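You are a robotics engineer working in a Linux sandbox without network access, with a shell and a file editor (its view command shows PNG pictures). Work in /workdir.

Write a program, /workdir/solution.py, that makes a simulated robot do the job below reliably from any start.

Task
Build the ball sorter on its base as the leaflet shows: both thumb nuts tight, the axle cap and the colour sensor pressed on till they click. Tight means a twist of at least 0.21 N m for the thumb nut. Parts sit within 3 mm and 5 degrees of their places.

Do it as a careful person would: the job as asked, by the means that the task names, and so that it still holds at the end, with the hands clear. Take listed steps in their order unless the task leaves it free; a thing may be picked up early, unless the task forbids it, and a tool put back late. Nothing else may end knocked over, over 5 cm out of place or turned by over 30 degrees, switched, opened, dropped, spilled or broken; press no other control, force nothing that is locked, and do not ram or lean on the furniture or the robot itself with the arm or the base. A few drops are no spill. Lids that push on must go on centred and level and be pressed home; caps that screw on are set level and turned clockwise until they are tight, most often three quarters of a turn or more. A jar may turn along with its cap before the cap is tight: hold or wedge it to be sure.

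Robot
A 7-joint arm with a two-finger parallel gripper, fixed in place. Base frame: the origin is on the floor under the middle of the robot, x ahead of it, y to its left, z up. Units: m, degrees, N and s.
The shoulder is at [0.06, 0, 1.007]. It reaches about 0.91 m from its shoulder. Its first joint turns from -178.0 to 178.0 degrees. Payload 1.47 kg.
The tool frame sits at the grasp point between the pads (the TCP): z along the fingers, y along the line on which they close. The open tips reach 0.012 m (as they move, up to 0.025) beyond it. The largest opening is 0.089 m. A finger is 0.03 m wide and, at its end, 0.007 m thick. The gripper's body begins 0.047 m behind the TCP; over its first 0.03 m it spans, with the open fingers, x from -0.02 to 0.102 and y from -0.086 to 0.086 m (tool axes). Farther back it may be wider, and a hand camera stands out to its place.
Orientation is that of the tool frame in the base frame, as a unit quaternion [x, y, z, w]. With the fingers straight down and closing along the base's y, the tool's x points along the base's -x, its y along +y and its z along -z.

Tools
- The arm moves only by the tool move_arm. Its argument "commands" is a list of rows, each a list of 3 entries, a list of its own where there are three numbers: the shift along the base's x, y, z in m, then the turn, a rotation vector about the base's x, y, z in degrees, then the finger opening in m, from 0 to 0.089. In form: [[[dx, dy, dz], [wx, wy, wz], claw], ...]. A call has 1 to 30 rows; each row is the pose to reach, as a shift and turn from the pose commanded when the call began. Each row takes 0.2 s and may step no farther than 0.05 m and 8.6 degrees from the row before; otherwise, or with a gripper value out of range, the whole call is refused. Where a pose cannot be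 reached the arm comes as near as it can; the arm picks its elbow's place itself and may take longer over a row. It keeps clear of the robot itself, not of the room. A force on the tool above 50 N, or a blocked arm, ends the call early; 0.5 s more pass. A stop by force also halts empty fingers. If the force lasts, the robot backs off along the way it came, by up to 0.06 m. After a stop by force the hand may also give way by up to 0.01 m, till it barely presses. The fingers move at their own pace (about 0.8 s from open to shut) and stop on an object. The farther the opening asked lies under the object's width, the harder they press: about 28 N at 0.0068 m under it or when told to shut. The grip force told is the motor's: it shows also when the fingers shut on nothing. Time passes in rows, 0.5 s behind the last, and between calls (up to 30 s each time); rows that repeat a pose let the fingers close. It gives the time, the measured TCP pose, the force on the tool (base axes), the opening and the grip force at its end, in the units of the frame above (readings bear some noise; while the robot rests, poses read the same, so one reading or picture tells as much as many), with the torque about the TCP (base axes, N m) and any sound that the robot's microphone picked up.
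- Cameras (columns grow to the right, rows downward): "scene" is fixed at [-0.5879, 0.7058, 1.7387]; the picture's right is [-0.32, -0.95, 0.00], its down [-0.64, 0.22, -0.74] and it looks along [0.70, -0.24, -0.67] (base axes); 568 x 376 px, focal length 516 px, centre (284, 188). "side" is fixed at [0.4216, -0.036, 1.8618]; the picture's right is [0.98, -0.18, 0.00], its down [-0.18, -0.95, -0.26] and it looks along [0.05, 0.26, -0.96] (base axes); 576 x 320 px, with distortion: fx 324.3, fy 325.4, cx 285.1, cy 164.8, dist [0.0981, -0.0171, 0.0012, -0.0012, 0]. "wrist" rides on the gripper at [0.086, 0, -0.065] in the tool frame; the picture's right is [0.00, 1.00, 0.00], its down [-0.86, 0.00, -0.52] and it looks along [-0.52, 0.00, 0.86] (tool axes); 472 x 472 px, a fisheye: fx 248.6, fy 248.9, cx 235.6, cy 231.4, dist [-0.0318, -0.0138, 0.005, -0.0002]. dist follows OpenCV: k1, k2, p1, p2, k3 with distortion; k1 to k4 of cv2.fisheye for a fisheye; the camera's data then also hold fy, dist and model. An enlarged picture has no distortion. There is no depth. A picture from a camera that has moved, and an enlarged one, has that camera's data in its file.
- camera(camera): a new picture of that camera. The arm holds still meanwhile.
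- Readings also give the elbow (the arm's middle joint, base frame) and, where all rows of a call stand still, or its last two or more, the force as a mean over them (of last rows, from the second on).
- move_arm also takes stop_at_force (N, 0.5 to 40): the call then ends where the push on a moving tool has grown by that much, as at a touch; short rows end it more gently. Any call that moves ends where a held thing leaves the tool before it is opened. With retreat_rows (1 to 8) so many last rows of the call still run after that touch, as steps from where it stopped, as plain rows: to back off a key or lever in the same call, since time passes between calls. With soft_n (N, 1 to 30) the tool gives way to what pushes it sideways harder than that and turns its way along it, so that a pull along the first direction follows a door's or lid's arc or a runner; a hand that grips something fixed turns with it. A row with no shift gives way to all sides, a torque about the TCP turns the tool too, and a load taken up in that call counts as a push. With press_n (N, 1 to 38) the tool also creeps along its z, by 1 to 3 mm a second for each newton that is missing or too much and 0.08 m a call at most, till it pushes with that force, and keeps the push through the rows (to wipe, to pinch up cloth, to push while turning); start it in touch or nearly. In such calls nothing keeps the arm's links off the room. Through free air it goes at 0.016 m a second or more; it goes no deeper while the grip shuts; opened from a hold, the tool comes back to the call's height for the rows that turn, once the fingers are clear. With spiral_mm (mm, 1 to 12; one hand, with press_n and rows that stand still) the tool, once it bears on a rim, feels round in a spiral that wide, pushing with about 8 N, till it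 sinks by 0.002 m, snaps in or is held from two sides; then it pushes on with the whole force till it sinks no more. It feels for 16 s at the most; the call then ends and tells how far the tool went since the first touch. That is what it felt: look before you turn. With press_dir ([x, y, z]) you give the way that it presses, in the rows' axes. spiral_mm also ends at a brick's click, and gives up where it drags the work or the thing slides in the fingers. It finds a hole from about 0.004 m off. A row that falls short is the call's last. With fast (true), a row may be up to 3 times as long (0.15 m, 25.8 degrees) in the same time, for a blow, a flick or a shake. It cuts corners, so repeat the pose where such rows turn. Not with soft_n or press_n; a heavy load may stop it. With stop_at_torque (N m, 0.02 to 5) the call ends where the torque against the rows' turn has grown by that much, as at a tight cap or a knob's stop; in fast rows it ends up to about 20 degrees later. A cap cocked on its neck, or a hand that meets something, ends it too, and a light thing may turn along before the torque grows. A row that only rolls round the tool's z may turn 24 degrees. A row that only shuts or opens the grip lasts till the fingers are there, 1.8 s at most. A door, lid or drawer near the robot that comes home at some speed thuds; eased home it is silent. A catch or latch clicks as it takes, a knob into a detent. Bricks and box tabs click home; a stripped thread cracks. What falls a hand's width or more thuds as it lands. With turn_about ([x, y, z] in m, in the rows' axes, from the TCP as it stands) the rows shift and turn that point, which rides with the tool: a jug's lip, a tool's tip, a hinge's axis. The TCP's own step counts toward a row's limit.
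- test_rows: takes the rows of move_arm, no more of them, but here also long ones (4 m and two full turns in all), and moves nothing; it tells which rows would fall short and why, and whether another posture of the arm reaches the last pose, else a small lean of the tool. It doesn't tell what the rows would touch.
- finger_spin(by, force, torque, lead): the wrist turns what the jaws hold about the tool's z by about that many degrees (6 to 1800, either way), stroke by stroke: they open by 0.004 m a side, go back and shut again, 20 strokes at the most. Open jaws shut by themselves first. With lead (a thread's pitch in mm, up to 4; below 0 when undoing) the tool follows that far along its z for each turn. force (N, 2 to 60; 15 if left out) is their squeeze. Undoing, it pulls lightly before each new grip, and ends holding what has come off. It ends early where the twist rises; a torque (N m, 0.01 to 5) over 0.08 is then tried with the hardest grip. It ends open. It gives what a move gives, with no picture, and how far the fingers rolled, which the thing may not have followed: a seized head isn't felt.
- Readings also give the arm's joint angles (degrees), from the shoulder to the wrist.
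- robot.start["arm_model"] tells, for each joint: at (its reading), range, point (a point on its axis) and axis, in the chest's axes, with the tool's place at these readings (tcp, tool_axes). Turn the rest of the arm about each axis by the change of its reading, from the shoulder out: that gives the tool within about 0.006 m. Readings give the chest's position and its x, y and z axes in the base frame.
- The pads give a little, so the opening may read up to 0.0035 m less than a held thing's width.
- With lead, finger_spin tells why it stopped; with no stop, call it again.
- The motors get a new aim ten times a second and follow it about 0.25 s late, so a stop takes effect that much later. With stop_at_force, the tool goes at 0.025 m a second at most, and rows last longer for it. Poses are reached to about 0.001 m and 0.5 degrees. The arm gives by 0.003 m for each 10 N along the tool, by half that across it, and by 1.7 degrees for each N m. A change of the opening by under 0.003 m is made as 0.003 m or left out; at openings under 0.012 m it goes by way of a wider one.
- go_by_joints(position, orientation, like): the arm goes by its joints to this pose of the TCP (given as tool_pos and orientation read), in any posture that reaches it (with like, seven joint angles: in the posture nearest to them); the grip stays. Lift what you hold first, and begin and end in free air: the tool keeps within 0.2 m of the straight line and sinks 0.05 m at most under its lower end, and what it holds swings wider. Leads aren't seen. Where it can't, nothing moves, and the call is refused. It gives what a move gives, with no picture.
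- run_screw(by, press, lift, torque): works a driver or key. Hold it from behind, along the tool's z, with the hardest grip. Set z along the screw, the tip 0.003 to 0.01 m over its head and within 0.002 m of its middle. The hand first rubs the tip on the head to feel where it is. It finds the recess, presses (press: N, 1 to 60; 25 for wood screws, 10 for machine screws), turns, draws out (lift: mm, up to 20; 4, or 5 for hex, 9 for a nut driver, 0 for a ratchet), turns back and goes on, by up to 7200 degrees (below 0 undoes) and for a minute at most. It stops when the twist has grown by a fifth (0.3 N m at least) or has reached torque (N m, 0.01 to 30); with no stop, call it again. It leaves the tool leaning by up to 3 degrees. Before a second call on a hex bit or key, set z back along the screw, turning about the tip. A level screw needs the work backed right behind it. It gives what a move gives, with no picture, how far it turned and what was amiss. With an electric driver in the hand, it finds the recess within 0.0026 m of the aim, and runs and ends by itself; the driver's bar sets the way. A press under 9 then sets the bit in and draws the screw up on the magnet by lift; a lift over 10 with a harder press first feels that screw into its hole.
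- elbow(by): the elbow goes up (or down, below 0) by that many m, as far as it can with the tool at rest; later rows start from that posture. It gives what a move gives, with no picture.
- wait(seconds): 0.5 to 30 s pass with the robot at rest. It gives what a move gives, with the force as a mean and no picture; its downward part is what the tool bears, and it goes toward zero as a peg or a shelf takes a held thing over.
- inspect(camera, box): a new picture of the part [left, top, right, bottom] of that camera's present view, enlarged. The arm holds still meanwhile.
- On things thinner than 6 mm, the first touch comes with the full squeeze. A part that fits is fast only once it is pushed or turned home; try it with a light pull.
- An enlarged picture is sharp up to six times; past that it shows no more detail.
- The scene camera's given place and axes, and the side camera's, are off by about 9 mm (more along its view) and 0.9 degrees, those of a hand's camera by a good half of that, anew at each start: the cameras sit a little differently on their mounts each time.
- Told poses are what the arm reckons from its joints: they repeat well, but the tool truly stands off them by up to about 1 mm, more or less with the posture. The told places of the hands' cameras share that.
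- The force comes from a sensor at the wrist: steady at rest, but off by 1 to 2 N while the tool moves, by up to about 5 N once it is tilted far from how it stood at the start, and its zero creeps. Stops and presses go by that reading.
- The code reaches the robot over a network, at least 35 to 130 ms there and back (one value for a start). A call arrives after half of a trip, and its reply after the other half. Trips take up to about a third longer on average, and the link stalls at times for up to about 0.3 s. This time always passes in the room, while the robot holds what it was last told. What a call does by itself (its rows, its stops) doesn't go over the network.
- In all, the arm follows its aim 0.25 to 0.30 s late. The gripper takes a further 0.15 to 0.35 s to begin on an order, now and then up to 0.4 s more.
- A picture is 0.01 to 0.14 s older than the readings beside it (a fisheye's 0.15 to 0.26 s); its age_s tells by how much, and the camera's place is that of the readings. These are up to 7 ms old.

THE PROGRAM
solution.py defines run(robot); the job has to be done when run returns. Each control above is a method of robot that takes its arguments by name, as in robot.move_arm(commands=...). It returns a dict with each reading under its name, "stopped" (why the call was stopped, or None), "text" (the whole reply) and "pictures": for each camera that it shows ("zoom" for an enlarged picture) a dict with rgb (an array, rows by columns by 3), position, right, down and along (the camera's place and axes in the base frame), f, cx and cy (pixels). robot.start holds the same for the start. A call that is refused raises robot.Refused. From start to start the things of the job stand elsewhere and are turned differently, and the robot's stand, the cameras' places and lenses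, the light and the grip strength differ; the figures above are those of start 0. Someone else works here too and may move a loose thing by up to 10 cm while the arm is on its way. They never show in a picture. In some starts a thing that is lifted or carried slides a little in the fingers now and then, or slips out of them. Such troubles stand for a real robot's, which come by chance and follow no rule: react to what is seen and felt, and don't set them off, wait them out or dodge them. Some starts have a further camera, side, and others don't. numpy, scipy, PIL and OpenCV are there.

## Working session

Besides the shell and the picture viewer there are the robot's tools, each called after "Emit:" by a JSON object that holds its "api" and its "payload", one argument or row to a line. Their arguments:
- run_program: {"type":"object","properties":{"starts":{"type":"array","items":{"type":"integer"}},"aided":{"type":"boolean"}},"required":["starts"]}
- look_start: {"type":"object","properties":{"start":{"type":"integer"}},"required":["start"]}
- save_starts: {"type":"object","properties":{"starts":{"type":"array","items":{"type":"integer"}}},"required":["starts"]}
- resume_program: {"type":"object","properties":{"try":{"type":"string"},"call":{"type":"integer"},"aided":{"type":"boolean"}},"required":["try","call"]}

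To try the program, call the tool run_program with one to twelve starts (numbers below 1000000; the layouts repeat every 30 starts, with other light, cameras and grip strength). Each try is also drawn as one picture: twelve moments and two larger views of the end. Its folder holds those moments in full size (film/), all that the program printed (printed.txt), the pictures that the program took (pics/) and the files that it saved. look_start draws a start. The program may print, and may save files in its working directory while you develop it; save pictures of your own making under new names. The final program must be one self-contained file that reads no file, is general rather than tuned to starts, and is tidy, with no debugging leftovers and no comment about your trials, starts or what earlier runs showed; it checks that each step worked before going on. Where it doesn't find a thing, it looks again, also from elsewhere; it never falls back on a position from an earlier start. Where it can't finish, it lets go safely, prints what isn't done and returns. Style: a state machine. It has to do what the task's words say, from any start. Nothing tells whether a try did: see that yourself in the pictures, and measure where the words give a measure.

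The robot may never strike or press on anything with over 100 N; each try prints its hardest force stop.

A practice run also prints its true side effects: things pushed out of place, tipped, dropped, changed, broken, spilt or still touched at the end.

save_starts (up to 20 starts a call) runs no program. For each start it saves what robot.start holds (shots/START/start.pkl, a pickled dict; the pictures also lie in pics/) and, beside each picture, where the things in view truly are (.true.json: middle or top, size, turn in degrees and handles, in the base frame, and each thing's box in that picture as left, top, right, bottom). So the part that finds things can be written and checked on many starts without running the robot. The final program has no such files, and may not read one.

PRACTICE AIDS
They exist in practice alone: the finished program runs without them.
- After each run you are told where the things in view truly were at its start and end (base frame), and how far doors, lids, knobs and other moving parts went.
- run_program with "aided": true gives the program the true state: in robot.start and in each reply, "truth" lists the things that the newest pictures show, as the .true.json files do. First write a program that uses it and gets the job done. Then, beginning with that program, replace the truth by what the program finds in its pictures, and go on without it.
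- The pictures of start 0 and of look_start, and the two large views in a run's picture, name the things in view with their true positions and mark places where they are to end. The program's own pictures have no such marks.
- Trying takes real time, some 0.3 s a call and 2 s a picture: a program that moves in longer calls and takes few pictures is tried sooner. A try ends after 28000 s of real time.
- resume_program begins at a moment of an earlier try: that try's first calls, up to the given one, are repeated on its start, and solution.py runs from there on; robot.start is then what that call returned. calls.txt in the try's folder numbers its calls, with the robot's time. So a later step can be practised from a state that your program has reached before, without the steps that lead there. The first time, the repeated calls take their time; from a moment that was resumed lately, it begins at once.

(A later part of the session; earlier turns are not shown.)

```bash
cd /workdir && cat dev/kit.py dev/room.py
```

```text
from dataclasses import dataclass
from geo import *


def gear(teeth, tip, root, hub, bore, height, plain=False):
    """A spur gear with a tooth on its x axis; `plain` leaves the teeth out."""
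    top = lathe([(hub, 10), (hub, height - 1), (hub - 1, height), (bore, height), (bore, 10)], True, 24)
    if plain:
        return lathe([((tip + root) / 2, 0), ((tip + root) / 2, 10)]) + top
    a = ((np.arange(teeth)[:, None] + (-0.325, -0.12, 0.12, 0.325)) * 2 * np.pi / teeth).ravel()
    xy = np.tile([root, tip, tip, root], teeth)[:, None] * np.stack([np.cos(a), np.sin(a)], axis=1)
    n = 4 * teeth
    return loft([np.c_[xy, np.zeros(n)], np.c_[xy, np.full(n, 10)], circle(bore, 10, n), circle(bore, 0, n)], True) + top


def chute():
    """A trough that falls toward +x, on a square post."""
    def floor(x):
        return 36.9 - 0.24 * x
    section = [(-9, 13), (-12, 13), (-12, 0), (12, 0), (12, 13), (9, 13), (9, 3), (-9, 3)]
    top = rectangle(24, 24, 0)
    top[:, 2] = floor(top[:, 0]) + 1
    return (loft([np.array([(x, y, floor(x) + z) for y, z in section]) for x in (-33.7, 33.3)])
            + loft([rectangle(24, 24, 0), top]))


def deck():
    half = [(62, -62), (62, -22), (116, -22), (116, 22), (62, 22), (62, 82)]
    rim = np.array(half + [(-x, y) for x, y in half[::-1]], float)
    shape = loft([np.c_[rim, np.zeros(12)], np.c_[rim, np.full(12, 8)]]) + mark(circle(8.6, 8, 24))
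    for angle in (-50, 0, 50):
        shape += mark(circle(8.1, 8, 24)).at(y=-42).turned(angle)
    for side in (-1, 1):
        shape += mark(circle(4.4, 8, 24)).at(x=98 * side) + peg(10, 8, 23, 1.2).at(y=76).turned(35 * side)
    return shape


def disc():
    shape = lathe([(54, 0), (54, 14), (12, 14), (12, 28), (4.3, 28), (4.3, 0)], True, 60)
    for angle in range(0, 360, 90):
        shape += mark(circle(8.3, 14, 24)).at(x=42).turned(angle)
    return shape


def motor():
    def body(z, inset):
        corner = np.array([(16 - inset, 14.8 - inset, z), (15.55 - inset, 15.55 - inset, z), (14.8 - inset, 16 - inset, z)])
        return np.vstack([apply(pose(yaw=a), corner) for a in range(0, 360, 90)])
    return (loft([body(0, 1.2), body(0.45, 0.45), body(1.2, 0), body(21.8, 0), body(22.7, 0.5)]) + block(31, 31, 22.7, 28)
            + lathe([(5.9, 28), (5.9, 28.9)], n=20) + lathe([(3, 29), (3, 45.3), (2.3, 46)], n=16))


def base():
    shape = block(255, 224.2, -9.5, 0).at(y=-42.5)
    for angle in (-50, 0, 50):
        shape += (tube(25.5, 22.7, 0, 3.8).at(y=-125) + peg(10, 0, 15, 1.2).at(y=-68)).turned(angle)
    shape += loft([rectangle(39, 39, 0), rectangle(39, 39, 8), rectangle(33, 33, 8), rectangle(33, 33, 0)], True).at(y=42.5)
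    shape += lathe([(8, 0), (8, 29), (4, 29), (4, 99), (3, 99), (3, 108), (2, 109)], n=20)
    for side in (-1, 1):
        shape += lathe([(4, 0), (4, 85)], n=20).at(x=98 * side)
    return shape


def feed_tube():
    return block(29, 22, 0, 30).at(x=3.5) + tube(12, 8.7, 17, 46, 28).at(x=34) + block(5, 10, 18, 30).at(x=20.3)


@dataclass
class Grip:
    """Where the pads may close, in mm: over (x, y), between two heights, along `across` (None: any direction)."""
    width: float
    low: float
    high: float
    across: float = None
    x: float = 0.0
    y: float = 0.0
    cost: float = 0.0


@dataclass(eq=False)
class Kind:
    """A sort of part. Its frame sits at the foot of its bore or socket; it looks alike every `period` degrees.

    The `spare` grips serve only to move it about on the table. `rough` is a gear's shape without the teeth.
    """
    name: str
    colour: str
    shape: Shape
    period: float
    grips: list
    spare: list = ()
    rough: Shape = None

    def __post_init__(self):
        self.toothed, self.round = self.rough is not None, self.period < 90
        self.rough = self.rough or self.shape
        low, high = self.shape.points.min(0), self.shape.points.max(0)
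        self.middle, self.size = (low + high) / 2, high - low
        self.footings = self.rough.footings()
        self.rests = self.attitudes(sorted(self.footings, key=lambda down: down[2]), 8)
        ball = [pose(yaw=yaw)[:3, :3] @ pose(turn=(0, tilt, 0))[:3, 2] for tilt in range(0, 181, 10) for yaw in range(0, 360, 10)]
        self.tilts = self.attitudes([-rest[2, :3] for rest in self.rests] + ball, 11 if self.round or self.size.max() > 0.1 else 19)

    def attitudes(self, downs, apart):
        """Poses on a level floor with those directions pointing down, at least `apart` degrees from one another."""
        found = []
        for down in downs:
            side = 0 if self.round or down[2] ** 2 > 0.999 else (heading(down) + 1) % self.period - 1
            T = pose(turn=(0, slant(-down[2]), 0)) @ pose(yaw=-side)
            heights = apply(T, self.shape.points)[:, 2]
            if np.ptp(heights) < 0.085 and all(slant(T[2, :3] @ other[2, :3]) > apart for other in found):
                found.append(raised(T, -heights.min()))
        return found


ROUND = 0
BASE_HEIGHT = 0.012
BASE = base()
LEAFLET = block(420, 297, -3, 0).at(y=148.5).moved(pose((0, 0, 0.002), turn=(60, 0, 0)))
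SOCKET = mark(rectangle(12.8, 12.8, 0), -1)
COLOURS = {"red": -50, "green": 0, "blue": 50}

MOTOR = Kind("motor", "mixed", motor(), 90, [Grip(32, 10.5, 27, 0), Grip(32, 10.5, 27, 90)])
LARGE_GEAR = Kind("large gear", "white", gear(44, 28.5, 26, 8, 4.3, 42), 360 / 44, [Grip(16, 21, 41)], [Grip(56.5, 0, 10)],
                  gear(44, 28.5, 26, 8, 4.3, 42, plain=True))
SMALL_GEAR = Kind("small gear", "white", gear(24, 16.1, 13.5, 7.5, 3.3, 20), 360 / 24, [Grip(15, 11.5, 19)],
                  [Grip(31.5, 0, 10)], gear(24, 16.1, 13.5, 7.5, 3.3, 20, plain=True))
CHUTES = {c: Kind(c + " chute", c, chute(), 360, [Grip(24, 22, 48, 90)], [Grip(24, 1, 22, 0), Grip(67, 34, 52, 0, cost=3)])
          for c in COLOURS}
CUPS = {c: Kind(c + " cup", c, lathe([(21.2, 0), (22, 0.8), (22, 28), (19, 28), (19, 4)]), ROUND,
                [Grip(44, 9, 28)], [Grip(44, 1, 28)])
        for c in COLOURS}
PILLAR = Kind("pillar", "grey", lathe([(12, 0), (12, 62), (5.7, 62), (4.5, 60.8), (4.5, 0)], True, 28), ROUND,
              [Grip(23.5, 38, 62)], [Grip(23.5, 22, 50)])
DECK = Kind("deck plate", "grey", deck(), 360,
            [Grip(44, 0, 8, 90, side * x, cost=(x - 82) / 10) for side in (-1, 1) for x in (82, 90, 100)],
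            [Grip(10, 9, 22, 35 * side + turn, -43.6 * side, 62.3, 3 - turn / 30) for side in (-1, 1) for turn in (0, 90)])
NUT = Kind("thumb nut", "yellow", tube(9.3, 4.3, 0, 6, 20) + tube(14.95, 4.3, 6, 18, 24), ROUND, [Grip(29.6, 6, 18)])
DISC = Kind("pocket disc", "orange", disc(), 90, [Grip(24, 15.5, 28)])
CAP = Kind("axle cap", "black", lathe([(10, 0), (10, 15.8), (9.5, 16.7), (8.6, 17.2)]) + mark(circle(4.4, 0, 20), -1),
           ROUND, [Grip(20, 4, 17)], [Grip(20, 1, 17)])
BRACKET = Kind("sensor bracket", "white", block(29, 22, 0, 30).at(x=3.5) + peg(10, 30, 40, 1.2).at(x=9) + SOCKET, 360,
               [Grip(22, 10, 30, 90, 3.5), Grip(29, 10, 30, 0, 3.5, cost=0.5)])
SENSOR = Kind("colour sensor", "teal", block(45, 22, 0, 20).at(x=11.5) + lathe([(5, 20), (5, 20.8)], n=20).at(x=25) + SOCKET, 360,
              [Grip(22, 4, 20, 90, 4), Grip(45, 4, 20, 0, 11.5, cost=1.0)], [Grip(22, 1, 20, 90, 11.5), Grip(45, 1, 20, 0, 11.5)])
FEED = Kind("feed tube", "black", feed_tube() + SOCKET, 360, [Grip(22, 10, 30, 90, 1), Grip(24, 32, 46, None, 34, cost=2.0)],
            [Grip(57, 17, 30, 0, 17.5)])
HOPPER = Kind("hopper", "white", lathe([(15.5, 0), (15.5, 16), (12.2, 16), (28, 42), (24.7, 42), (8.9, 16), (8.9, 12), (12.3, 12),
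                                        (12.3, 0)], True), ROUND, [Grip(55, 28, 42)], [Grip(31, 1, 15)])


@dataclass(eq=False)
class Step:
    """One part to fit: its place (mm, degrees) on the part of an earlier step or on the base, and what secures it."""
    kind: Kind
    place: np.ndarray
    carrier: Kind = None
    finish: str = None

    def met(self, offset):
        """Tells whether a part with that offset from its place counts as fitted."""
        turn = 0 if self.kind.round else wrap(heading(offset[:, 0]), self.kind.period)
        return np.linalg.norm(offset[:3, 3]) < 0.0028 and slant(offset[2, 2]) < 4 and abs(turn) < 4.5


def seat(x=0.0, y=0.0, z=0.0, yaw=0.0, turn=0.0):
    return pose(yaw=turn) @ pose(np.array([x, y, z]) * MM, yaw)


STEPS = [
    Step(MOTOR, seat(y=42.5)),
    Step(LARGE_GEAR, seat(z=29)),
    Step(SMALL_GEAR, seat(z=29), MOTOR),
    *[Step(CHUTES[c], seat(y=-68, yaw=-90, turn=angle)) for c, angle in COLOURS.items()],
    *[Step(CUPS[c], seat(y=-125, turn=angle)) for c, angle in COLOURS.items()],
    *[Step(PILLAR, seat(x=x)) for x in (-98, 98)],
    Step(DECK, seat(z=62)),
    *[Step(NUT, seat(x=x, z=70), finish="screw") for x in (-98, 98)],
    Step(DISC, seat(z=70.5, yaw=35)),
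    Step(CAP, seat(z=99.5), finish="click"),
    Step(BRACKET, seat(y=76, z=8, yaw=-90, turn=-35), DECK),
    Step(SENSOR, seat(x=9, z=30), BRACKET, "click"),
    Step(FEED, seat(y=76, z=8, yaw=-90, turn=35), DECK),
    Step(HOPPER, seat(x=34, z=34), FEED, "rest"),
]
from itertools import product
from find import *

STAND_HEIGHT = 0.014
WORK_AREA = (0.5, 0.17)


class Relief:
    """The height of everything on the table, on a grid of 1 mm; each thing counts as `margin` wider than it is."""
    SIZE = 1700

    def __init__(self, centre, floor, clouds):
        self.origin, self.floor = centre[:2] - self.SIZE / 2 * MM, floor
        self.heights = {0: np.full(self.SIZE ** 2, floor, np.float32)}
        self.distances = None
        for cloud in clouds:
            np.maximum.at(self.heights[0], self.cells(cloud), cloud[:, 2].astype(np.float32))

    def cells(self, points):
        return ((points[:, :2] - self.origin) / MM).astype(int).clip(0, self.SIZE - 1) @ (self.SIZE, 1)

    def above(self, point, half, height):
        """A grid of points round the given one, from the table up to `height` over the things near."""
        grid = np.mgrid[-half:half:0.005, -half:half:0.005, 0.005:0.2:0.005].reshape(3, -1).T + (*point[:2], self.floor)
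        return grid[grid[:, 2] < self.tops(12)[self.cells(grid)] + min(height, 0.04)]

    def room(self, point):
        """How far the point is from anything that stands on the table."""
        if self.distances is None:
            bare = (self.heights[0] < self.floor + MM).reshape(self.SIZE, -1)
            self.distances = cv2.distanceTransform(bare.view(np.uint8), cv2.DIST_L2, 3).ravel() * MM
        return self.distances[self.cells(point[None])[0]]

    def tops(self, margin):
        if margin not in self.heights:
            reach = cv2.getStructuringElement(cv2.MORPH_ELLIPSE if margin > 1 else cv2.MORPH_RECT, (2 * margin + 1,) * 2)
            self.heights[margin] = cv2.dilate(self.heights[0].reshape(self.SIZE, -1), reach).ravel()
        return self.heights[margin]

    def gap(self, points, margin):
        """How far the points could sink before any of them comes within `margin` mm of the side of a thing, or on top."""
        return float(np.min(points[:, 2] - self.tops(margin)[self.cells(points)]))


@dataclass(eq=False)
class Sighting:
    """A loose part; it is `free` where it lies on something other than the table, at any height and slant."""
    kind: Kind
    pose: np.ndarray
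    score: float = 0.0
    free: bool = False

    @property
    def middle(self):
        return apply(self.pose, self.kind.middle)

    @property
    def upright(self):
        return self.pose[2, 2] > 0.94

    def overlaps(self, other):
        return np.linalg.norm((self.middle - other.middle)[:2]) < 0.35 * (self.kind.size[:2].min() + other.kind.size[:2].min())


class Room:
    """What is known of the table: the base with the parts fitted so far, the leaflet and the loose parts.

    A spot is a place where something lies; it lists the parts that this may be, the likeliest first.
    Parts stand upright, unless their kind is among the `upset`.
    """

    def __init__(self, base, palette):
        self.base, self.palette = base, palette
        self.table = base[2, 3] - BASE_HEIGHT
        self.leaflet = None
        self.fitted = {}
        self.spots, self.upset = [], set()
        self.stand = np.zeros((0, 3))

    def wanted(self):
        return [step.kind for step in STEPS if step not in self.fitted]

    def carrier(self, step):
        return next((T for other, T in self.fitted.items() if other.kind is step.carrier), np.eye(4))

    def place(self, step):
        place = self.carrier(step) @ step.place
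        if step.kind is SMALL_GEAR:
            large = next(T for other, T in self.fitted.items() if other.kind is LARGE_GEAR)
            tooth = wrap(heading(large[:, 0]) - 90, LARGE_GEAR.period) / LARGE_GEAR.period
            place = pose(place[:3, 3], (0.5 - tooth) * SMALL_GEAR.period - 90)
        return self.base @ place

    def assembly(self):
        return sum((step.kind.rough.moved(T) for step, T in self.fitted.items()), BASE)

    def fixtures(self):
        leaflet = [] if self.leaflet is None else [(LEAFLET, self.leaflet)]
        return [(BASE, self.base)] + leaflet + [(step.kind.rough, self.base @ T) for step, T in self.fitted.items()]

    def relief(self, without=None, plus=()):
        sightings = [s for spot in self.spots if without not in spot for s in spot if s.score > 0.8 * spot[0].score]
        things = self.fixtures() + [(s.kind.shape, s.pose) for s in sightings + list(plus)]
        return Relief(self.base[:3, 3], self.table, [apply(T, shape.cloud()) for shape, T in things] + [self.stand])

    def scenery(self, picture):
        return grown(silhouette(picture, np.vstack([shape.triangles(T) for shape, T in self.fixtures()])), 2)

    def judge(self, pictures, scenery, kind, T, free):
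        """Fits a guess to all pictures that show it; its score is None where none does."""
        scores = [rate(p, self.palette, kind, T, known) for p, known in zip(pictures, scenery)]
        views = [p for p, score in zip(pictures, scores) if score is not None]
        if len(views) > 1:
            T = refit(views, kind, T, free)
            scores = [rate(p, self.palette, kind, T, known) for p, known in zip(pictures, scenery)]
        scores = [score for score in scores if score is not None]
        return Sighting(kind, T, np.mean(scores) if scores else None, free)

    def observe(self, pictures):
        """Brings the spots that the pictures show up to date."""
        scenery = [self.scenery(p) for p in pictures]
        unseen, sightings = [], []
        for spot in self.spots:
            again = [self.judge(pictures, scenery, s.kind, s.pose, s.free) for s in spot]
            if again[0].score is None:
                unseen.append(spot)
            else:
                sightings += again
        for picture, known in zip(pictures, scenery):
            masks, clear = self.palette.masks(picture), ~known & ~grown(screened(picture), 3)
            for kind in dict.fromkeys(self.wanted()):
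                for rest in kind.rests if kind in self.upset else kind.rests[:1]:
                    rest = raised(rest, self.table + (STAND_HEIGHT / 2 if kind is DECK else 0))
                    level = np.quantile(apply(rest, kind.shape.points)[:, 2], (0, 1)) @ (0.3, 0.7)
                    for point in blobs(picture, masks[kind.colour] & clear, masks["table"], kind, level):
                        sightings += [self.judge(pictures, scenery, kind, T, kind is DECK)
                                      for T in fit_near(picture, kind, point, rest)
                                      if (rate(picture, self.palette, kind, T, known) or 0) > FOUND / 2]
        self.spots = unseen
        self.record(sightings)

    def record(self, sightings):
        fresh = []
        for s in sorted((s for s in sightings if (s.score or 0) > FOUND * 0.7), key=lambda s: -s.score):
            spot = next((spot for spot in fresh if spot[0].overlaps(s)), None)
            if spot is None:
                fresh.append([s])
            elif all(other.kind is not s.kind for other in spot) and s.score > 0.6 * spot[0].score:
                spot.append(s)
        self.spots = fresh + [spot for spot in self.spots if not any(spot[0].overlaps(new[0]) for new in fresh)]

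    def strange(self, picture, kind):
        """Weighs each pixel by whether an edge there may be the lost part's: it has that colour and belongs to no known thing."""
        pixel = pixel_size(picture, picture.on_plane(picture.size / 2, self.table))
        known = np.zeros(picture.rgb.shape[:2], bool)
        for shape, T in [(self.assembly(), self.base)] + [(s.kind.rough, s.pose) for s in self.loose()]:
            u, v = picture.outline(shape, T, 3)[2].round().astype(int).T
            known[v, u] = True
        hidden = screened(picture) | silhouette(picture, LEAFLET.triangles(self.leaflet))
        coloured = grown(self.palette.masks(picture)[kind.colour], 0.002 / pixel) & ~grown(hidden, 4)
        return (coloured * np.where(grown(known, 0.0018 / pixel), 0.25, 1)).astype(np.float32)

    def hunt(self, pictures, kind, point, seat):
        """Looks for a part that may have come down near the point in any attitude, on or against other things."""
        relief, scenery = self.relief(), [self.scenery(p) for p in pictures]
        focus = [self.strange(p, kind) for p in pictures]
        spots = likely_points(pictures, focus, kind, relief.above(point, 0.13, 0.6 * kind.size.max()))
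        spots += [apply(seat, kind.middle)] * bool(np.linalg.norm((seat[:3, 3] - point)[:2]) < 0.1)
        guesses = [seat] + [T for spot in spots for T in fit_any(pictures, focus, kind, spot)]
        sightings = [self.judge(pictures, scenery, kind, T, True) for T in guesses]
        cloud = kind.rough.cloud(0.004)
        sightings = [s for s in sightings if (s.score or 0) > FOUND * 1.3 and relief.gap(apply(s.pose, cloud), 3) < 0.005
                     and novelty(pictures, focus, kind, s.pose) > 0.5]
        self.debug = sightings  #D
        best = max(sightings, key=lambda s: s.score, default=None)
        if best:
            self.spots = [spot for spot in self.spots if not (spot[0].overlaps(best) and spot[0].score < FOUND * 1.6)] + [[best]]

    def clearings(self, near):
        """Places on the table with room round them, the best first."""
        relief, places = self.relief(), []
        for x, y in product(*(np.arange(-half, half + 0.001, 0.02) for half in WORK_AREA)):
            point = apply(self.base, (x, y, -BASE_HEIGHT))
            cost = 0.06 * np.linalg.norm(point - near) + max(abs(radius(point) - 0.48) - 0.08, 0)
            places.append((cost - min(relief.room(point), 0.12), point))
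        return [point for _, point in sorted(places, key=lambda place: place[0])]

    def loose(self):
        """The sightings that best account for all parts not yet fitted."""
        kinds = self.wanted()
        table = [[next((s for s in spot if s.kind is kind and s.score > FOUND), None) for spot in self.spots] for kind in kinds]
        scores = np.array([[s.score if s else 0 for s in row] for row in table]).reshape(len(kinds), -1)
        return [table[i][j] for i, j in zip(*linear_sum_assignment(-scores)) if table[i][j]]

    def misses(self, kind, score=FOUND):
        return sum(s.kind is kind and s.score > score for s in self.loose()) < self.wanted().count(kind)

    def forget(self, sighting):
        self.spots = [spot for spot in self.spots if sighting not in spot]

    def trace_stand(self, pictures):
        """Notes the wooden bars that the deck plate lies on."""
        parts = [s.kind.rough.triangles(s.pose) for spot in self.spots for s in spot]
        for picture in pictures:
            known = self.scenery(picture) | grown(silhouette(picture, np.vstack(parts + picture.blockers)), 4)
            wood = cv2.erode((self.palette.masks(picture)["orange"] & ~known).view(np.uint8), np.ones((3, 3), np.uint8))
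            self.stand = np.vstack([self.stand, picture.on_plane(np.argwhere(wood)[:, ::-1], self.table + STAND_HEIGHT)])
```

```bash
cd /workdir && cat dev/sight.py dev/dbg.py dev/build.py dev/offline.py dev/ed.py dev/head.txt
```

```text
from geo import *
from arm import *

BINS = 8


def edge_maps(picture, shrink):
    """For each of eight directions, how clearly the picture has an edge that way near each pixel."""
    if shrink not in picture.maps:
        tone = cv2.resize(picture.tone, None, fx=1 / shrink, fy=1 / shrink, interpolation=cv2.INTER_AREA)
        grey = tone.mean(2, keepdims=True)
        tone = np.dstack([grey, tone - grey])
        gx, gy = cv2.Sobel(tone, -1, 1, 0) / 4, cv2.Sobel(tone, -1, 0, 1) / 4
        xx, xy, yy = (gx * gx).sum(2), (gx * gy).sum(2), (gy * gy).sum(2)
        power, direction = xx + yy, 0.5 * np.arctan2(2 * xy, xx - yy)
        maps = []
        for k in range(BINS):
            response = power / (power + 0.06 ** 2) * np.cos(direction - k * np.pi / BINS) ** 8
            maps.append(cv2.GaussianBlur(cv2.dilate(response.astype(np.float32), np.ones((3, 3))), (0, 0), 0.8))
        picture.maps[shrink] = np.array(maps) - 0.5 * cv2.blur(np.mean(maps, axis=0), (9, 9))
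    return picture.maps[shrink]


def search(picture, shape, guesses, span, grain=0.001, plane=(0, 0, 1), focus=None):
    """Slides the outline of each guessed pose up to `span` within a plane; returns (score, pose), best first.

    `focus` weighs the picture's edges, pixel by pixel.
    """
    middle = (shape.points.min(0) + shape.points.max(0)) / 2
    eye = picture.camera[:3, 3]
    pixel = np.linalg.norm(apply(guesses[0], middle) - eye) / picture.f
    shrink = int(np.clip(round(grain / pixel), 1, 6))
    reach = int(span / pixel / shrink) + 1
    maps = edge_maps(picture, shrink)
    if focus is not None:
        maps = maps * cv2.resize(focus, maps.shape[:0:-1], interpolation=cv2.INTER_AREA)
    maps = np.pad(maps, ((0, 0), (reach, reach), (reach, reach)))
    spacing = 2.0 * shrink if span < 0.005 else max(2.0 * shrink, np.ptp(shape.points, axis=0).max() / pixel / 28)
    found = []
    for T in guesses:
        _, _, uv, normal = picture.outline(shape, T, spacing)
        if len(uv) < 12:
            continue
        bins = np.round(np.arctan2(normal[:, 1], normal[:, 0]) / np.pi * BINS).astype(int) % BINS
        total = np.zeros((2 * reach + 1,) * 2, np.float32)
        for (u, v), k in zip(((uv + 0.5) // shrink).astype(int).clip(0, picture.size // shrink - 1), bins):
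            total += maps[k, v:v + 2 * reach + 1, u:u + 2 * reach + 1]
        row, column = np.unravel_index(total.argmax(), total.shape)
        centre = apply(T, middle)
        ray = picture.rays(picture.project(centre) + shrink * np.array([column - reach, row - reach]))
        shift = eye + ray * ((centre - eye) @ plane) / (ray @ plane) - centre
        found.append((total.max() / (len(uv) + 4), pose(shift) @ T))
    return sorted(found, key=lambda item: -item[0])


def small_move(x):
    """The pose for a shift in mm and a turn in degrees."""
    return pose(x[:3] * MM, turn=x[3:6])


def align(pictures, shape, placement, spread, reaches, first=None):
    """Fits a shape's edges to the pictures' edges.

    placement(x) gives the shape's pose and the cameras' poses for parameters x, expected within `spread` of zero.
    """
    spread = np.maximum(np.asarray(spread, float), 1e-4)
    x = np.zeros(len(spread)) if first is None else first
    for reach in reaches:
        T, cameras = placement(x)
        samples = []
        for picture, camera in zip(pictures, cameras):
            picture.camera = camera
            edge, t, uv, normal = picture.outline(shape, T, 4)
            offset, weight = picture.match(uv, normal, reach)
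            ends = shape.points[shape.edges[edge]]
            samples.append((ends[:, 0] + (ends[:, 1] - ends[:, 0]) * t[:, None], normal,
                            np.sum(uv * normal, axis=1) + offset, weight))

        def misses(y):
            body, eyes = placement(y)
            return np.concatenate([np.sum(p.pixels(apply(inverse(eye) @ body, points)) * normal, axis=1) - goal
                                   for p, eye, (points, normal, goal, _) in zip(pictures, eyes, samples)])

        miss = misses(x)
        jacobian = np.stack([(misses(x + 0.01 * e) - miss) / 0.01 if s > 1e-3 else 0 * miss
                             for e, s in zip(np.eye(len(x)), spread)], axis=1)
        trust, step = np.concatenate([s[3] for s in samples]), np.zeros(len(x))
        for scale in (1.0, 0.6, 0.4, 0.3, 0.25, 0.25):
            weight = 0.3 * trust / (1 + ((miss + jacobian @ step) / (reach * scale)) ** 2) ** 2
            step = -np.linalg.solve(jacobian.T @ (jacobian * weight[:, None]) + np.diag(spread ** -2),
                                    jacobian.T @ (weight * miss) + x / spread ** 2)
        x = x + step
    for picture, camera in zip(pictures, placement(x)[1]):
        picture.camera = camera
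    return x


def refine(pictures, shape, T, spread, reaches=(8, 5, 3, 3, 2), frame=None):
    """Improves a pose; `spread` is its doubt in mm and degrees along the axes of `frame`."""
    frame = pose(T[:3, 3]) if frame is None else frame
    cameras, local = [p.camera for p in pictures], inverse(frame) @ T
    x = align(pictures, shape, lambda y: (frame @ small_move(y) @ local, cameras), spread, reaches)
    return frame @ small_move(x) @ local


def support(picture, shape, T):
    """The share of a shape's visible outline that the picture bears out."""
    _, _, uv, normal = picture.outline(shape, T, 3)
    offset, weight = picture.match(uv, normal, 2)
    return float(np.sum(weight * np.exp(-(offset / 1.5) ** 2)) / (len(uv) + 10))


class Eye:
    """The hand camera."""

    def __init__(self, robot, arm):
        self.robot, self.arm = robot, arm
        if "wrist" not in robot.start["pictures"]: return  #D
        self.lens = robot.start["pictures"]["wrist"]
        self.mounts = [inverse(arm.pose) @ Picture(self.lens).told]
        self.correction = np.eye(4)

    @property
    def told_mount(self):
        mount = np.median(self.mounts, axis=0)
        mount[:3, :3] = Rotation.from_matrix(np.array(self.mounts)[:, :3, :3]).mean().as_matrix()
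        return mount

    @property
    def mount(self):
        return self.told_mount @ self.correction

    def stand(self, point, distance, yaw, pitch=0.0):
        """The tool pose from which the point lies on the camera's axis."""
        T = hand_pose((0, 0, 0), yaw, pitch)
        return pose(point - apply(T @ self.mount, (0, 0, distance))) @ T

    def vantage(self, point, distance, turn=0.0, slope=0.0):
        """A tool pose within easy reach from which the camera looks at the point, about `slope` off the plumb line."""
        plumb = np.degrees(np.arctan2(-self.mount[0, 2], self.mount[2, 2]))
        poses = [self.stand(point, distance, bearing(point) + turn, plumb - slope + lean)
                 for lean in sorted(range(-50, 36, 5), key=abs)]
        return next((T for T in poses if easy(T)), min(poses, key=stretch))

    def look(self, point, half):
        """An enlarged picture that spans `half` to either side of the point."""
        local = apply(inverse(self.arm.pose @ self.mount), point)
        depth = max(local[2], 0.03)
        corners = (local[:2] + half * np.array([(-1, -1), (-1, 1), (1, -1), (1, 1)])) / depth
        lens = self.lens
        matrix = np.array([[lens["f"], 0, lens["cx"]], [0, lens["fy"], lens["cy"]], [0, 0, 1.0]])
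        uv = cv2.fisheye.distortPoints(corners[None], matrix, np.asarray(lens["dist"], float))[0]
        size = np.array(lens["rgb"].shape[1::-1])
        box = np.r_[np.clip(uv.min(0), 0, size - 40), np.clip(uv.max(0), 40, size)]
        reply = self.robot.inspect(camera="wrist", box=box.round().astype(int).tolist())
        picture = Picture(reply["pictures"]["zoom"])
        picture.truth = reply.get("truth")  #D
        if len(self.mounts) < 30:
            self.mounts.append(inverse(self.arm.pose) @ picture.told)
        picture.camera = picture.told @ self.correction
        picture.tool = picture.told @ inverse(self.told_mount)
        picture.blockers = [hand_triangles(picture.tool, self.arm.opening)]
        return picture

    def calibrate(self, pictures, shape, T, height_doubt):
        """Finds how the camera really sits, and the pose of the shape that all pictures show."""
        def placement(x):
            correction = self.correction @ small_move(x[6:12])
            return (T @ small_move(x[:6]),
                    [pose(x[12 + 3 * k:15 + 3 * k] * MM) @ p.told @ correction for k, p in enumerate(pictures)])

        def misses(scaled):
            body, cameras = placement(scaled * spread)
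            return np.concatenate([scaled] + [(p.pixels(apply(inverse(camera) @ body, marks)) - uv).ravel()
                                              for p, camera, uv in zip(pictures, cameras, seen)])

        marks, seen = shape.points[:8], []
        for p in pictures:
            p.camera = p.told @ self.correction
            alone = refine([p], shape, search(p, shape, [T], 0.035, 0.0015)[0][1], (5, 5, 10, 1, 1, 2))
            seen.append(p.project(apply(alone, marks)))
        spread = np.r_[10, 10, height_doubt, 0, 0, 5, 6, 6, 6, 1, 1, 1, np.full(3 * len(pictures), 0.3)]
        first = least_squares(misses, np.zeros(len(spread)), loss="soft_l1").x * spread
        x = align(pictures, shape, placement, spread, (4, 3, 3, 2), first)
        T = placement(x)[0]
        self.correction = self.correction @ small_move(x[6:12])
        return T
import pickle, time, base64, zlib, re, os
RESUME = None
DEV = {}
_n = [0]
def log(job, *a):
    line = '%5.0f %s: ' % (job.arm.reply['time'], job.step.kind.name if job.step else '') + ' '.join(str(x) for x in a)
    open('log.txt', 'a').write(line + '\n')
def sound(r):
    return [l for l in r['text'].split('\n') if re.search('sound|click|thud|crack|micro', l, re.I)]
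def delta(A, B):
    D = inverse(A) @ B
    return '(%.1f %.1f %.1f | %.1f %.1f %.1f)' % (*(D[:3, 3] * 1000), *Rotation.from_matrix(D[:3, :3]).as_rotvec(degrees=True))
def keep(job, tag, pictures, items):
    os.makedirs('dbg', exist_ok=True)
    for p in pictures:
        name = 'dbg/%03d_%s_%s' % (_n[0], job.step.kind.name.replace(' ', '') if job.step else '', tag); _n[0] += 1
        im = (255 * (p.rgb / 255.) ** 0.7).astype(np.uint8)
        for shape, T in items:
            for u in p.outline(shape, T, 4)[2]: im[int(round(u[1])), int(round(u[0])):int(round(u[0])) + 2] = (255, 0, 255)
        cv2.imwrite(name + '.jpg', im[..., ::-1], [1, 92])
        d = {a: v for a, v in p.__dict__.items() if a not in ('tone', 'maps')}
        pickle.dump(dict(pic=d, poses=[T for _, T in items], held=job.held, opening=job.arm.opening, base=job.room.base if job.room else None, time=job.arm.reply['time']), open(name + '.pkl', 'wb'))
def checkpoint(job):
    r = job.room; kinds = [s.kind for s in STEPS]
    S = dict(time=job.arm.reply['time'], base=r.base, table=r.table, leaflet=r.leaflet, stand=r.stand[::4].astype('f4'), pal=r.palette.__dict__, fitted={STEPS.index(s): T for s, T in r.fitted.items()},
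             spots=[[(kinds.index(s.kind), s.pose, s.score, s.free) for s in spot] for spot in r.spots], corr=job.eye.correction, mounts=job.eye.mounts, lens={k: v for k, v in job.eye.lens.items() if k != 'rgb'})
    pickle.dump(S, open('state%02d.pkl' % len(r.fitted), 'wb'))
def resume(job):
    if not RESUME: return None
    S = pickle.loads(zlib.decompress(base64.b64decode(RESUME))); pal = Palette.__new__(Palette); pal.__dict__.update(S['pal'])
    r = job.room = Room(S['base'], pal); r.table = S['table']; r.leaflet = S['leaflet']; r.stand = S['stand']; r.fitted = {STEPS[i]: T for i, T in S['fitted'].items()}
    r.spots = [[Sighting(STEPS[e[0]].kind, e[1], e[2], e[3] if len(e) > 3 else STEPS[e[0]].kind is DECK) for e in spot] for spot in S['spots']]
    job.eye.correction = S['corr']; job.eye.mounts = S['mounts']; job.eye.lens = dict(S['lens'], rgb=np.zeros((472, 472, 3)))
    return job.next_step

def unusual(r):
    std = ('time', 'tool_pos', 'orientation', 'wrist_force', 'mean force', 'ft_torque', 'gripper_', 'joint', 'elbow', 'chest', 'stopped in row', 'fingers rolled', 'strokes', 'truth', 'stopped: the held', 'stopped: the twist')
    L = [l for l in r.get('text', '').split('\n') if l.strip() and not l.startswith(std)]
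    if L: open('log.txt', 'a').write('%5.0f    ! %s\n' % (r['time'], ' / '.join(L)[:400]))

def true(job, picture, kind, T):
    try:
        th = picture.truth
        if not th: return ''
        if isinstance(th, dict): th = th.get('things') or sum((v if isinstance(v, list) else v.get('things', []) for v in th.values()), [])
        th = [t for t in th if t['name'].split()[-1] == kind.name.split()[-1] and ('gear' not in kind.name or t['name'] == kind.name)]
        if not th: return ''
        m = apply(T, kind.middle); t = min(th, key=lambda t: np.linalg.norm(t['centre'] - m))
        return 'TRUE d %s tilt %s' % (((t['centre'] - m) * 1000).round(1).tolist(), t['tilt'])
    except Exception as e:
        return 'TRUE? %r %s' % (e, str(picture.truth)[:200])
_toppled = set()
def topple_due(job):
    i = STEPS.index(job.step)
    return i in DEV.get('topple', ()) and i not in _toppled
def topple(job):
    i = STEPS.index(job.step); _toppled.add(i); rng = np.random.default_rng(int(job.arm.reply['time'] * 10))
    arm, room = job.arm, job.room
    if DEV.get('onbase'):
        point = room.place(job.step)[:3, 3] + np.r_[rng.uniform(-0.05, 0.05, 2), 0]
    else:
        point = room.clearings(arm.pose[:3, 3])[0]
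    T = hand_pose(point, bearing(point) + rng.choice([-90, 90]) + rng.uniform(-60, 60), rng.uniform(*DEV.get('lean', (45, 65)))) @ pose(turn=(rng.uniform(-15, 15), 0, 0))
    cloud = np.vstack([hand_cloud(0.06), apply(job.held, job.part.kind.rough.cloud(0.004))])
    T = raised(T, rng.uniform(*DEV.get('height', (0.015, 0.05))) - room.relief().gap(apply(T, cloud), 12))
    job.go(T); arm.grip(arm.opening + 0.02)
    raise Dropped

def study(job):
    checkpoint(job); job.arm.claw = WIDE
    for name in DEV['study']:
        job.step = next(s for s in STEPS if s.kind.name == name)
        part = min(job.candidates(), key=lambda s: abs(radius(s.middle) - 0.48)); k = part.kind
        P = [job.view(part.middle, d, 0.75 * k.size.max(), turn, slope) for d, turn, slope in ((0.2, 0, 0), (0.18, 0, 50), (0.18, 70, 60), (0.18, 140, 45), (0.18, -70, 65), (0.18, -140, 45))]
        keep(job, 'study', P, [(k.shape, part.pose)])

def report(job, tag='', names=('feed tube', 'hopper')):
    room = job.room
    th = job.robot.camera(camera='scene').get('truth')
    if not th: return
    if isinstance(th, dict): th = th.get('things') or sum((v if isinstance(v, list) else v.get('things', []) for v in th.values()), [])
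    nominal = {}; R = []
    for s in STEPS:
        T = (nominal[s.carrier] if s.carrier else np.eye(4)) @ s.place; nominal[s.kind] = T
        m = apply(room.base @ T, s.kind.middle)
        c = [t for t in th if t['name'].split()[-1] == s.kind.name.split()[-1] and np.linalg.norm(t['centre'] - m) < 0.012]
        if c:
            t = min(c, key=lambda t: np.linalg.norm(t['centre'] - m)); d = (t['centre'] - m) @ room.base[:3, :3] * 1000
            R.append((s.kind.name, d, t['tilt'], T, wrap(t.get('turn', t.get('yaw', 0)) - heading((room.base @ T)[:, 0]), 90)))
    ref = [r[1] for r in R if r[0] in ('pocket disc', 'large gear', 'deck plate', 'pillar')]
    off = np.mean(ref, 0) if ref else 0
    log(job, 'report', tag, '; '.join('%s %s t%s y%.0f' % (n, ((d - off) @ T[:3, :3]).round(1).tolist(), t, y) for n, d, t, T, y in R if names is None and (np.linalg.norm(d - off) > 1.2 or t > 1) or names and n in names))

"""build.py [final] [resume RUN STEP]"""
import sys,re,base64,zlib,pickle
final='final' in sys.argv
mods=['geo','kit','arm','sight','find','room','plan','job']+([] if final else ['dbg'])
out=[]; imports=set()
for m in mods:
    s=open(f'/workdir/dev/{m}.py').read()
    if final: s=''.join(l for l in s.splitlines(True) if not l.rstrip().endswith('#D'))
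    s=re.sub(r'^from (geo|kit|arm|sight|room|job|plan|find) import \*\n','',s,flags=re.M)
    if m!='dbg':
        imports|=set(re.findall(r'^(?:from \S+ )?import [^#\n]*$',s,flags=re.M)); s=re.sub(r'^(?:from \S+ )?import [^#\n]*\n','',s,flags=re.M)
    out.append(s.strip('\n'))
if {'from functools import cache','from functools import partial'}<=imports: imports-={'from functools import cache','from functools import partial'}; imports.add('from functools import cache, partial')
std=sorted(i for i in imports if re.match(r'from (dataclasses|functools|itertools)',i)); third=sorted(imports-set(std),key=lambda i:(i.startswith('from'),i))
text=open('/workdir/dev/head.txt').read()+'\n'.join(std)+'\n\n'+'\n'.join(third)+'\n\n'+'\n\n\n'.join(out)+'\n'
dev=[a for a in sys.argv if a.startswith('{')]
if dev: text=text.replace('DEV = {}','DEV = '+dev[0])
if 'resume' in sys.argv:
    run,step=sys.argv[sys.argv.index('resume')+1:][:2]; raw=open(f'/workdir/runs/{run}/state{int(step):02d}.pkl','rb').read()
    text=text.replace('RESUME = None','RESUME = %r'%base64.b64encode(zlib.compress(raw)).decode())
    t=pickle.loads(raw)['time']; print('time',t); L=open(f'/workdir/runs/{run}/calls.txt').read().split('\n')
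    print([l[:60] for l in L if any(abs(float(x)-t)<0.35 for x in re.findall(r'(\d+\.\d+) s',l)[:1])])
open('/workdir/solution.py','w').write(text)
import sys,glob,pickle,time; sys.path.insert(0,'/workdir/dev')
from plan import *
from mont import montage
def room_of(run,step):
    S=pickle.load(open(f'/workdir/runs/{run}/state{step:02d}.pkl','rb')); pal=Palette.__new__(Palette); pal.__dict__.update(S['pal'])
    r=Room(S['base'],pal); r.table=S['table']; r.leaflet=S['leaflet']; r.stand=S['stand']; r.fitted={STEPS[i]:T for i,T in S['fitted'].items()}
    r.spots=[[Sighting(STEPS[e[0]].kind,e[1],e[2],e[3] if len(e)>3 else STEPS[e[0]].kind is DECK) for e in spot] for spot in S['spots']]
    return r
def pic(f):
    D=pickle.load(open(f,'rb')); p=Picture.__new__(Picture); p.__dict__.update(D['pic']); p.maps={}
    p.tone=cv2.GaussianBlur(np.log(p.rgb.astype(np.float32)+40),(0,0),0.9); p.info=D; p.name=f.split('/')[-1][:-4]
    return p
def pics(run,pat): return [pic(f) for f in sorted(glob.glob(f'/workdir/runs/{run}/dbg/{pat}.pkl'))]
def delta(A,B):
    D=inverse(A)@B
    return '(%.1f %.1f %.1f | %.1f %.1f %.1f)'%(*(D[:3,3]*1000),*Rotation.from_matrix(D[:3,:3]).as_rotvec(degrees=True))
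def draw(p,items):
    im=(255*(p.rgb/255.)**0.7).astype(np.uint8)
    for shape,T in items:
        for u in p.outline(shape,T,4)[2]: im[int(round(u[1])),int(round(u[0])):int(round(u[0]))+2]=(255,0,255)
    return im
def show(ims,cols=4,scale=0.7,names=None): montage(ims,cols,'/workdir/tmp/a.png',scale,names,gain=False)
def sub(f,*pairs):
    s=open(f'/workdir/dev/{f}.py').read()
    for a,b in zip(pairs[::2],pairs[1::2]):
        assert a in s,(f,a); s=s.replace(a,b)
    open(f'/workdir/dev/{f}.py','w').write(s)
def between(f,a,b,new):
    s=open(f'/workdir/dev/{f}.py').read(); i=s.index(a); j=s.index(b,i+1) if b else len(s)
    open(f'/workdir/dev/{f}.py','w').write(s[:i]+new+s[j:])
"""Builds the ball sorter."""
```

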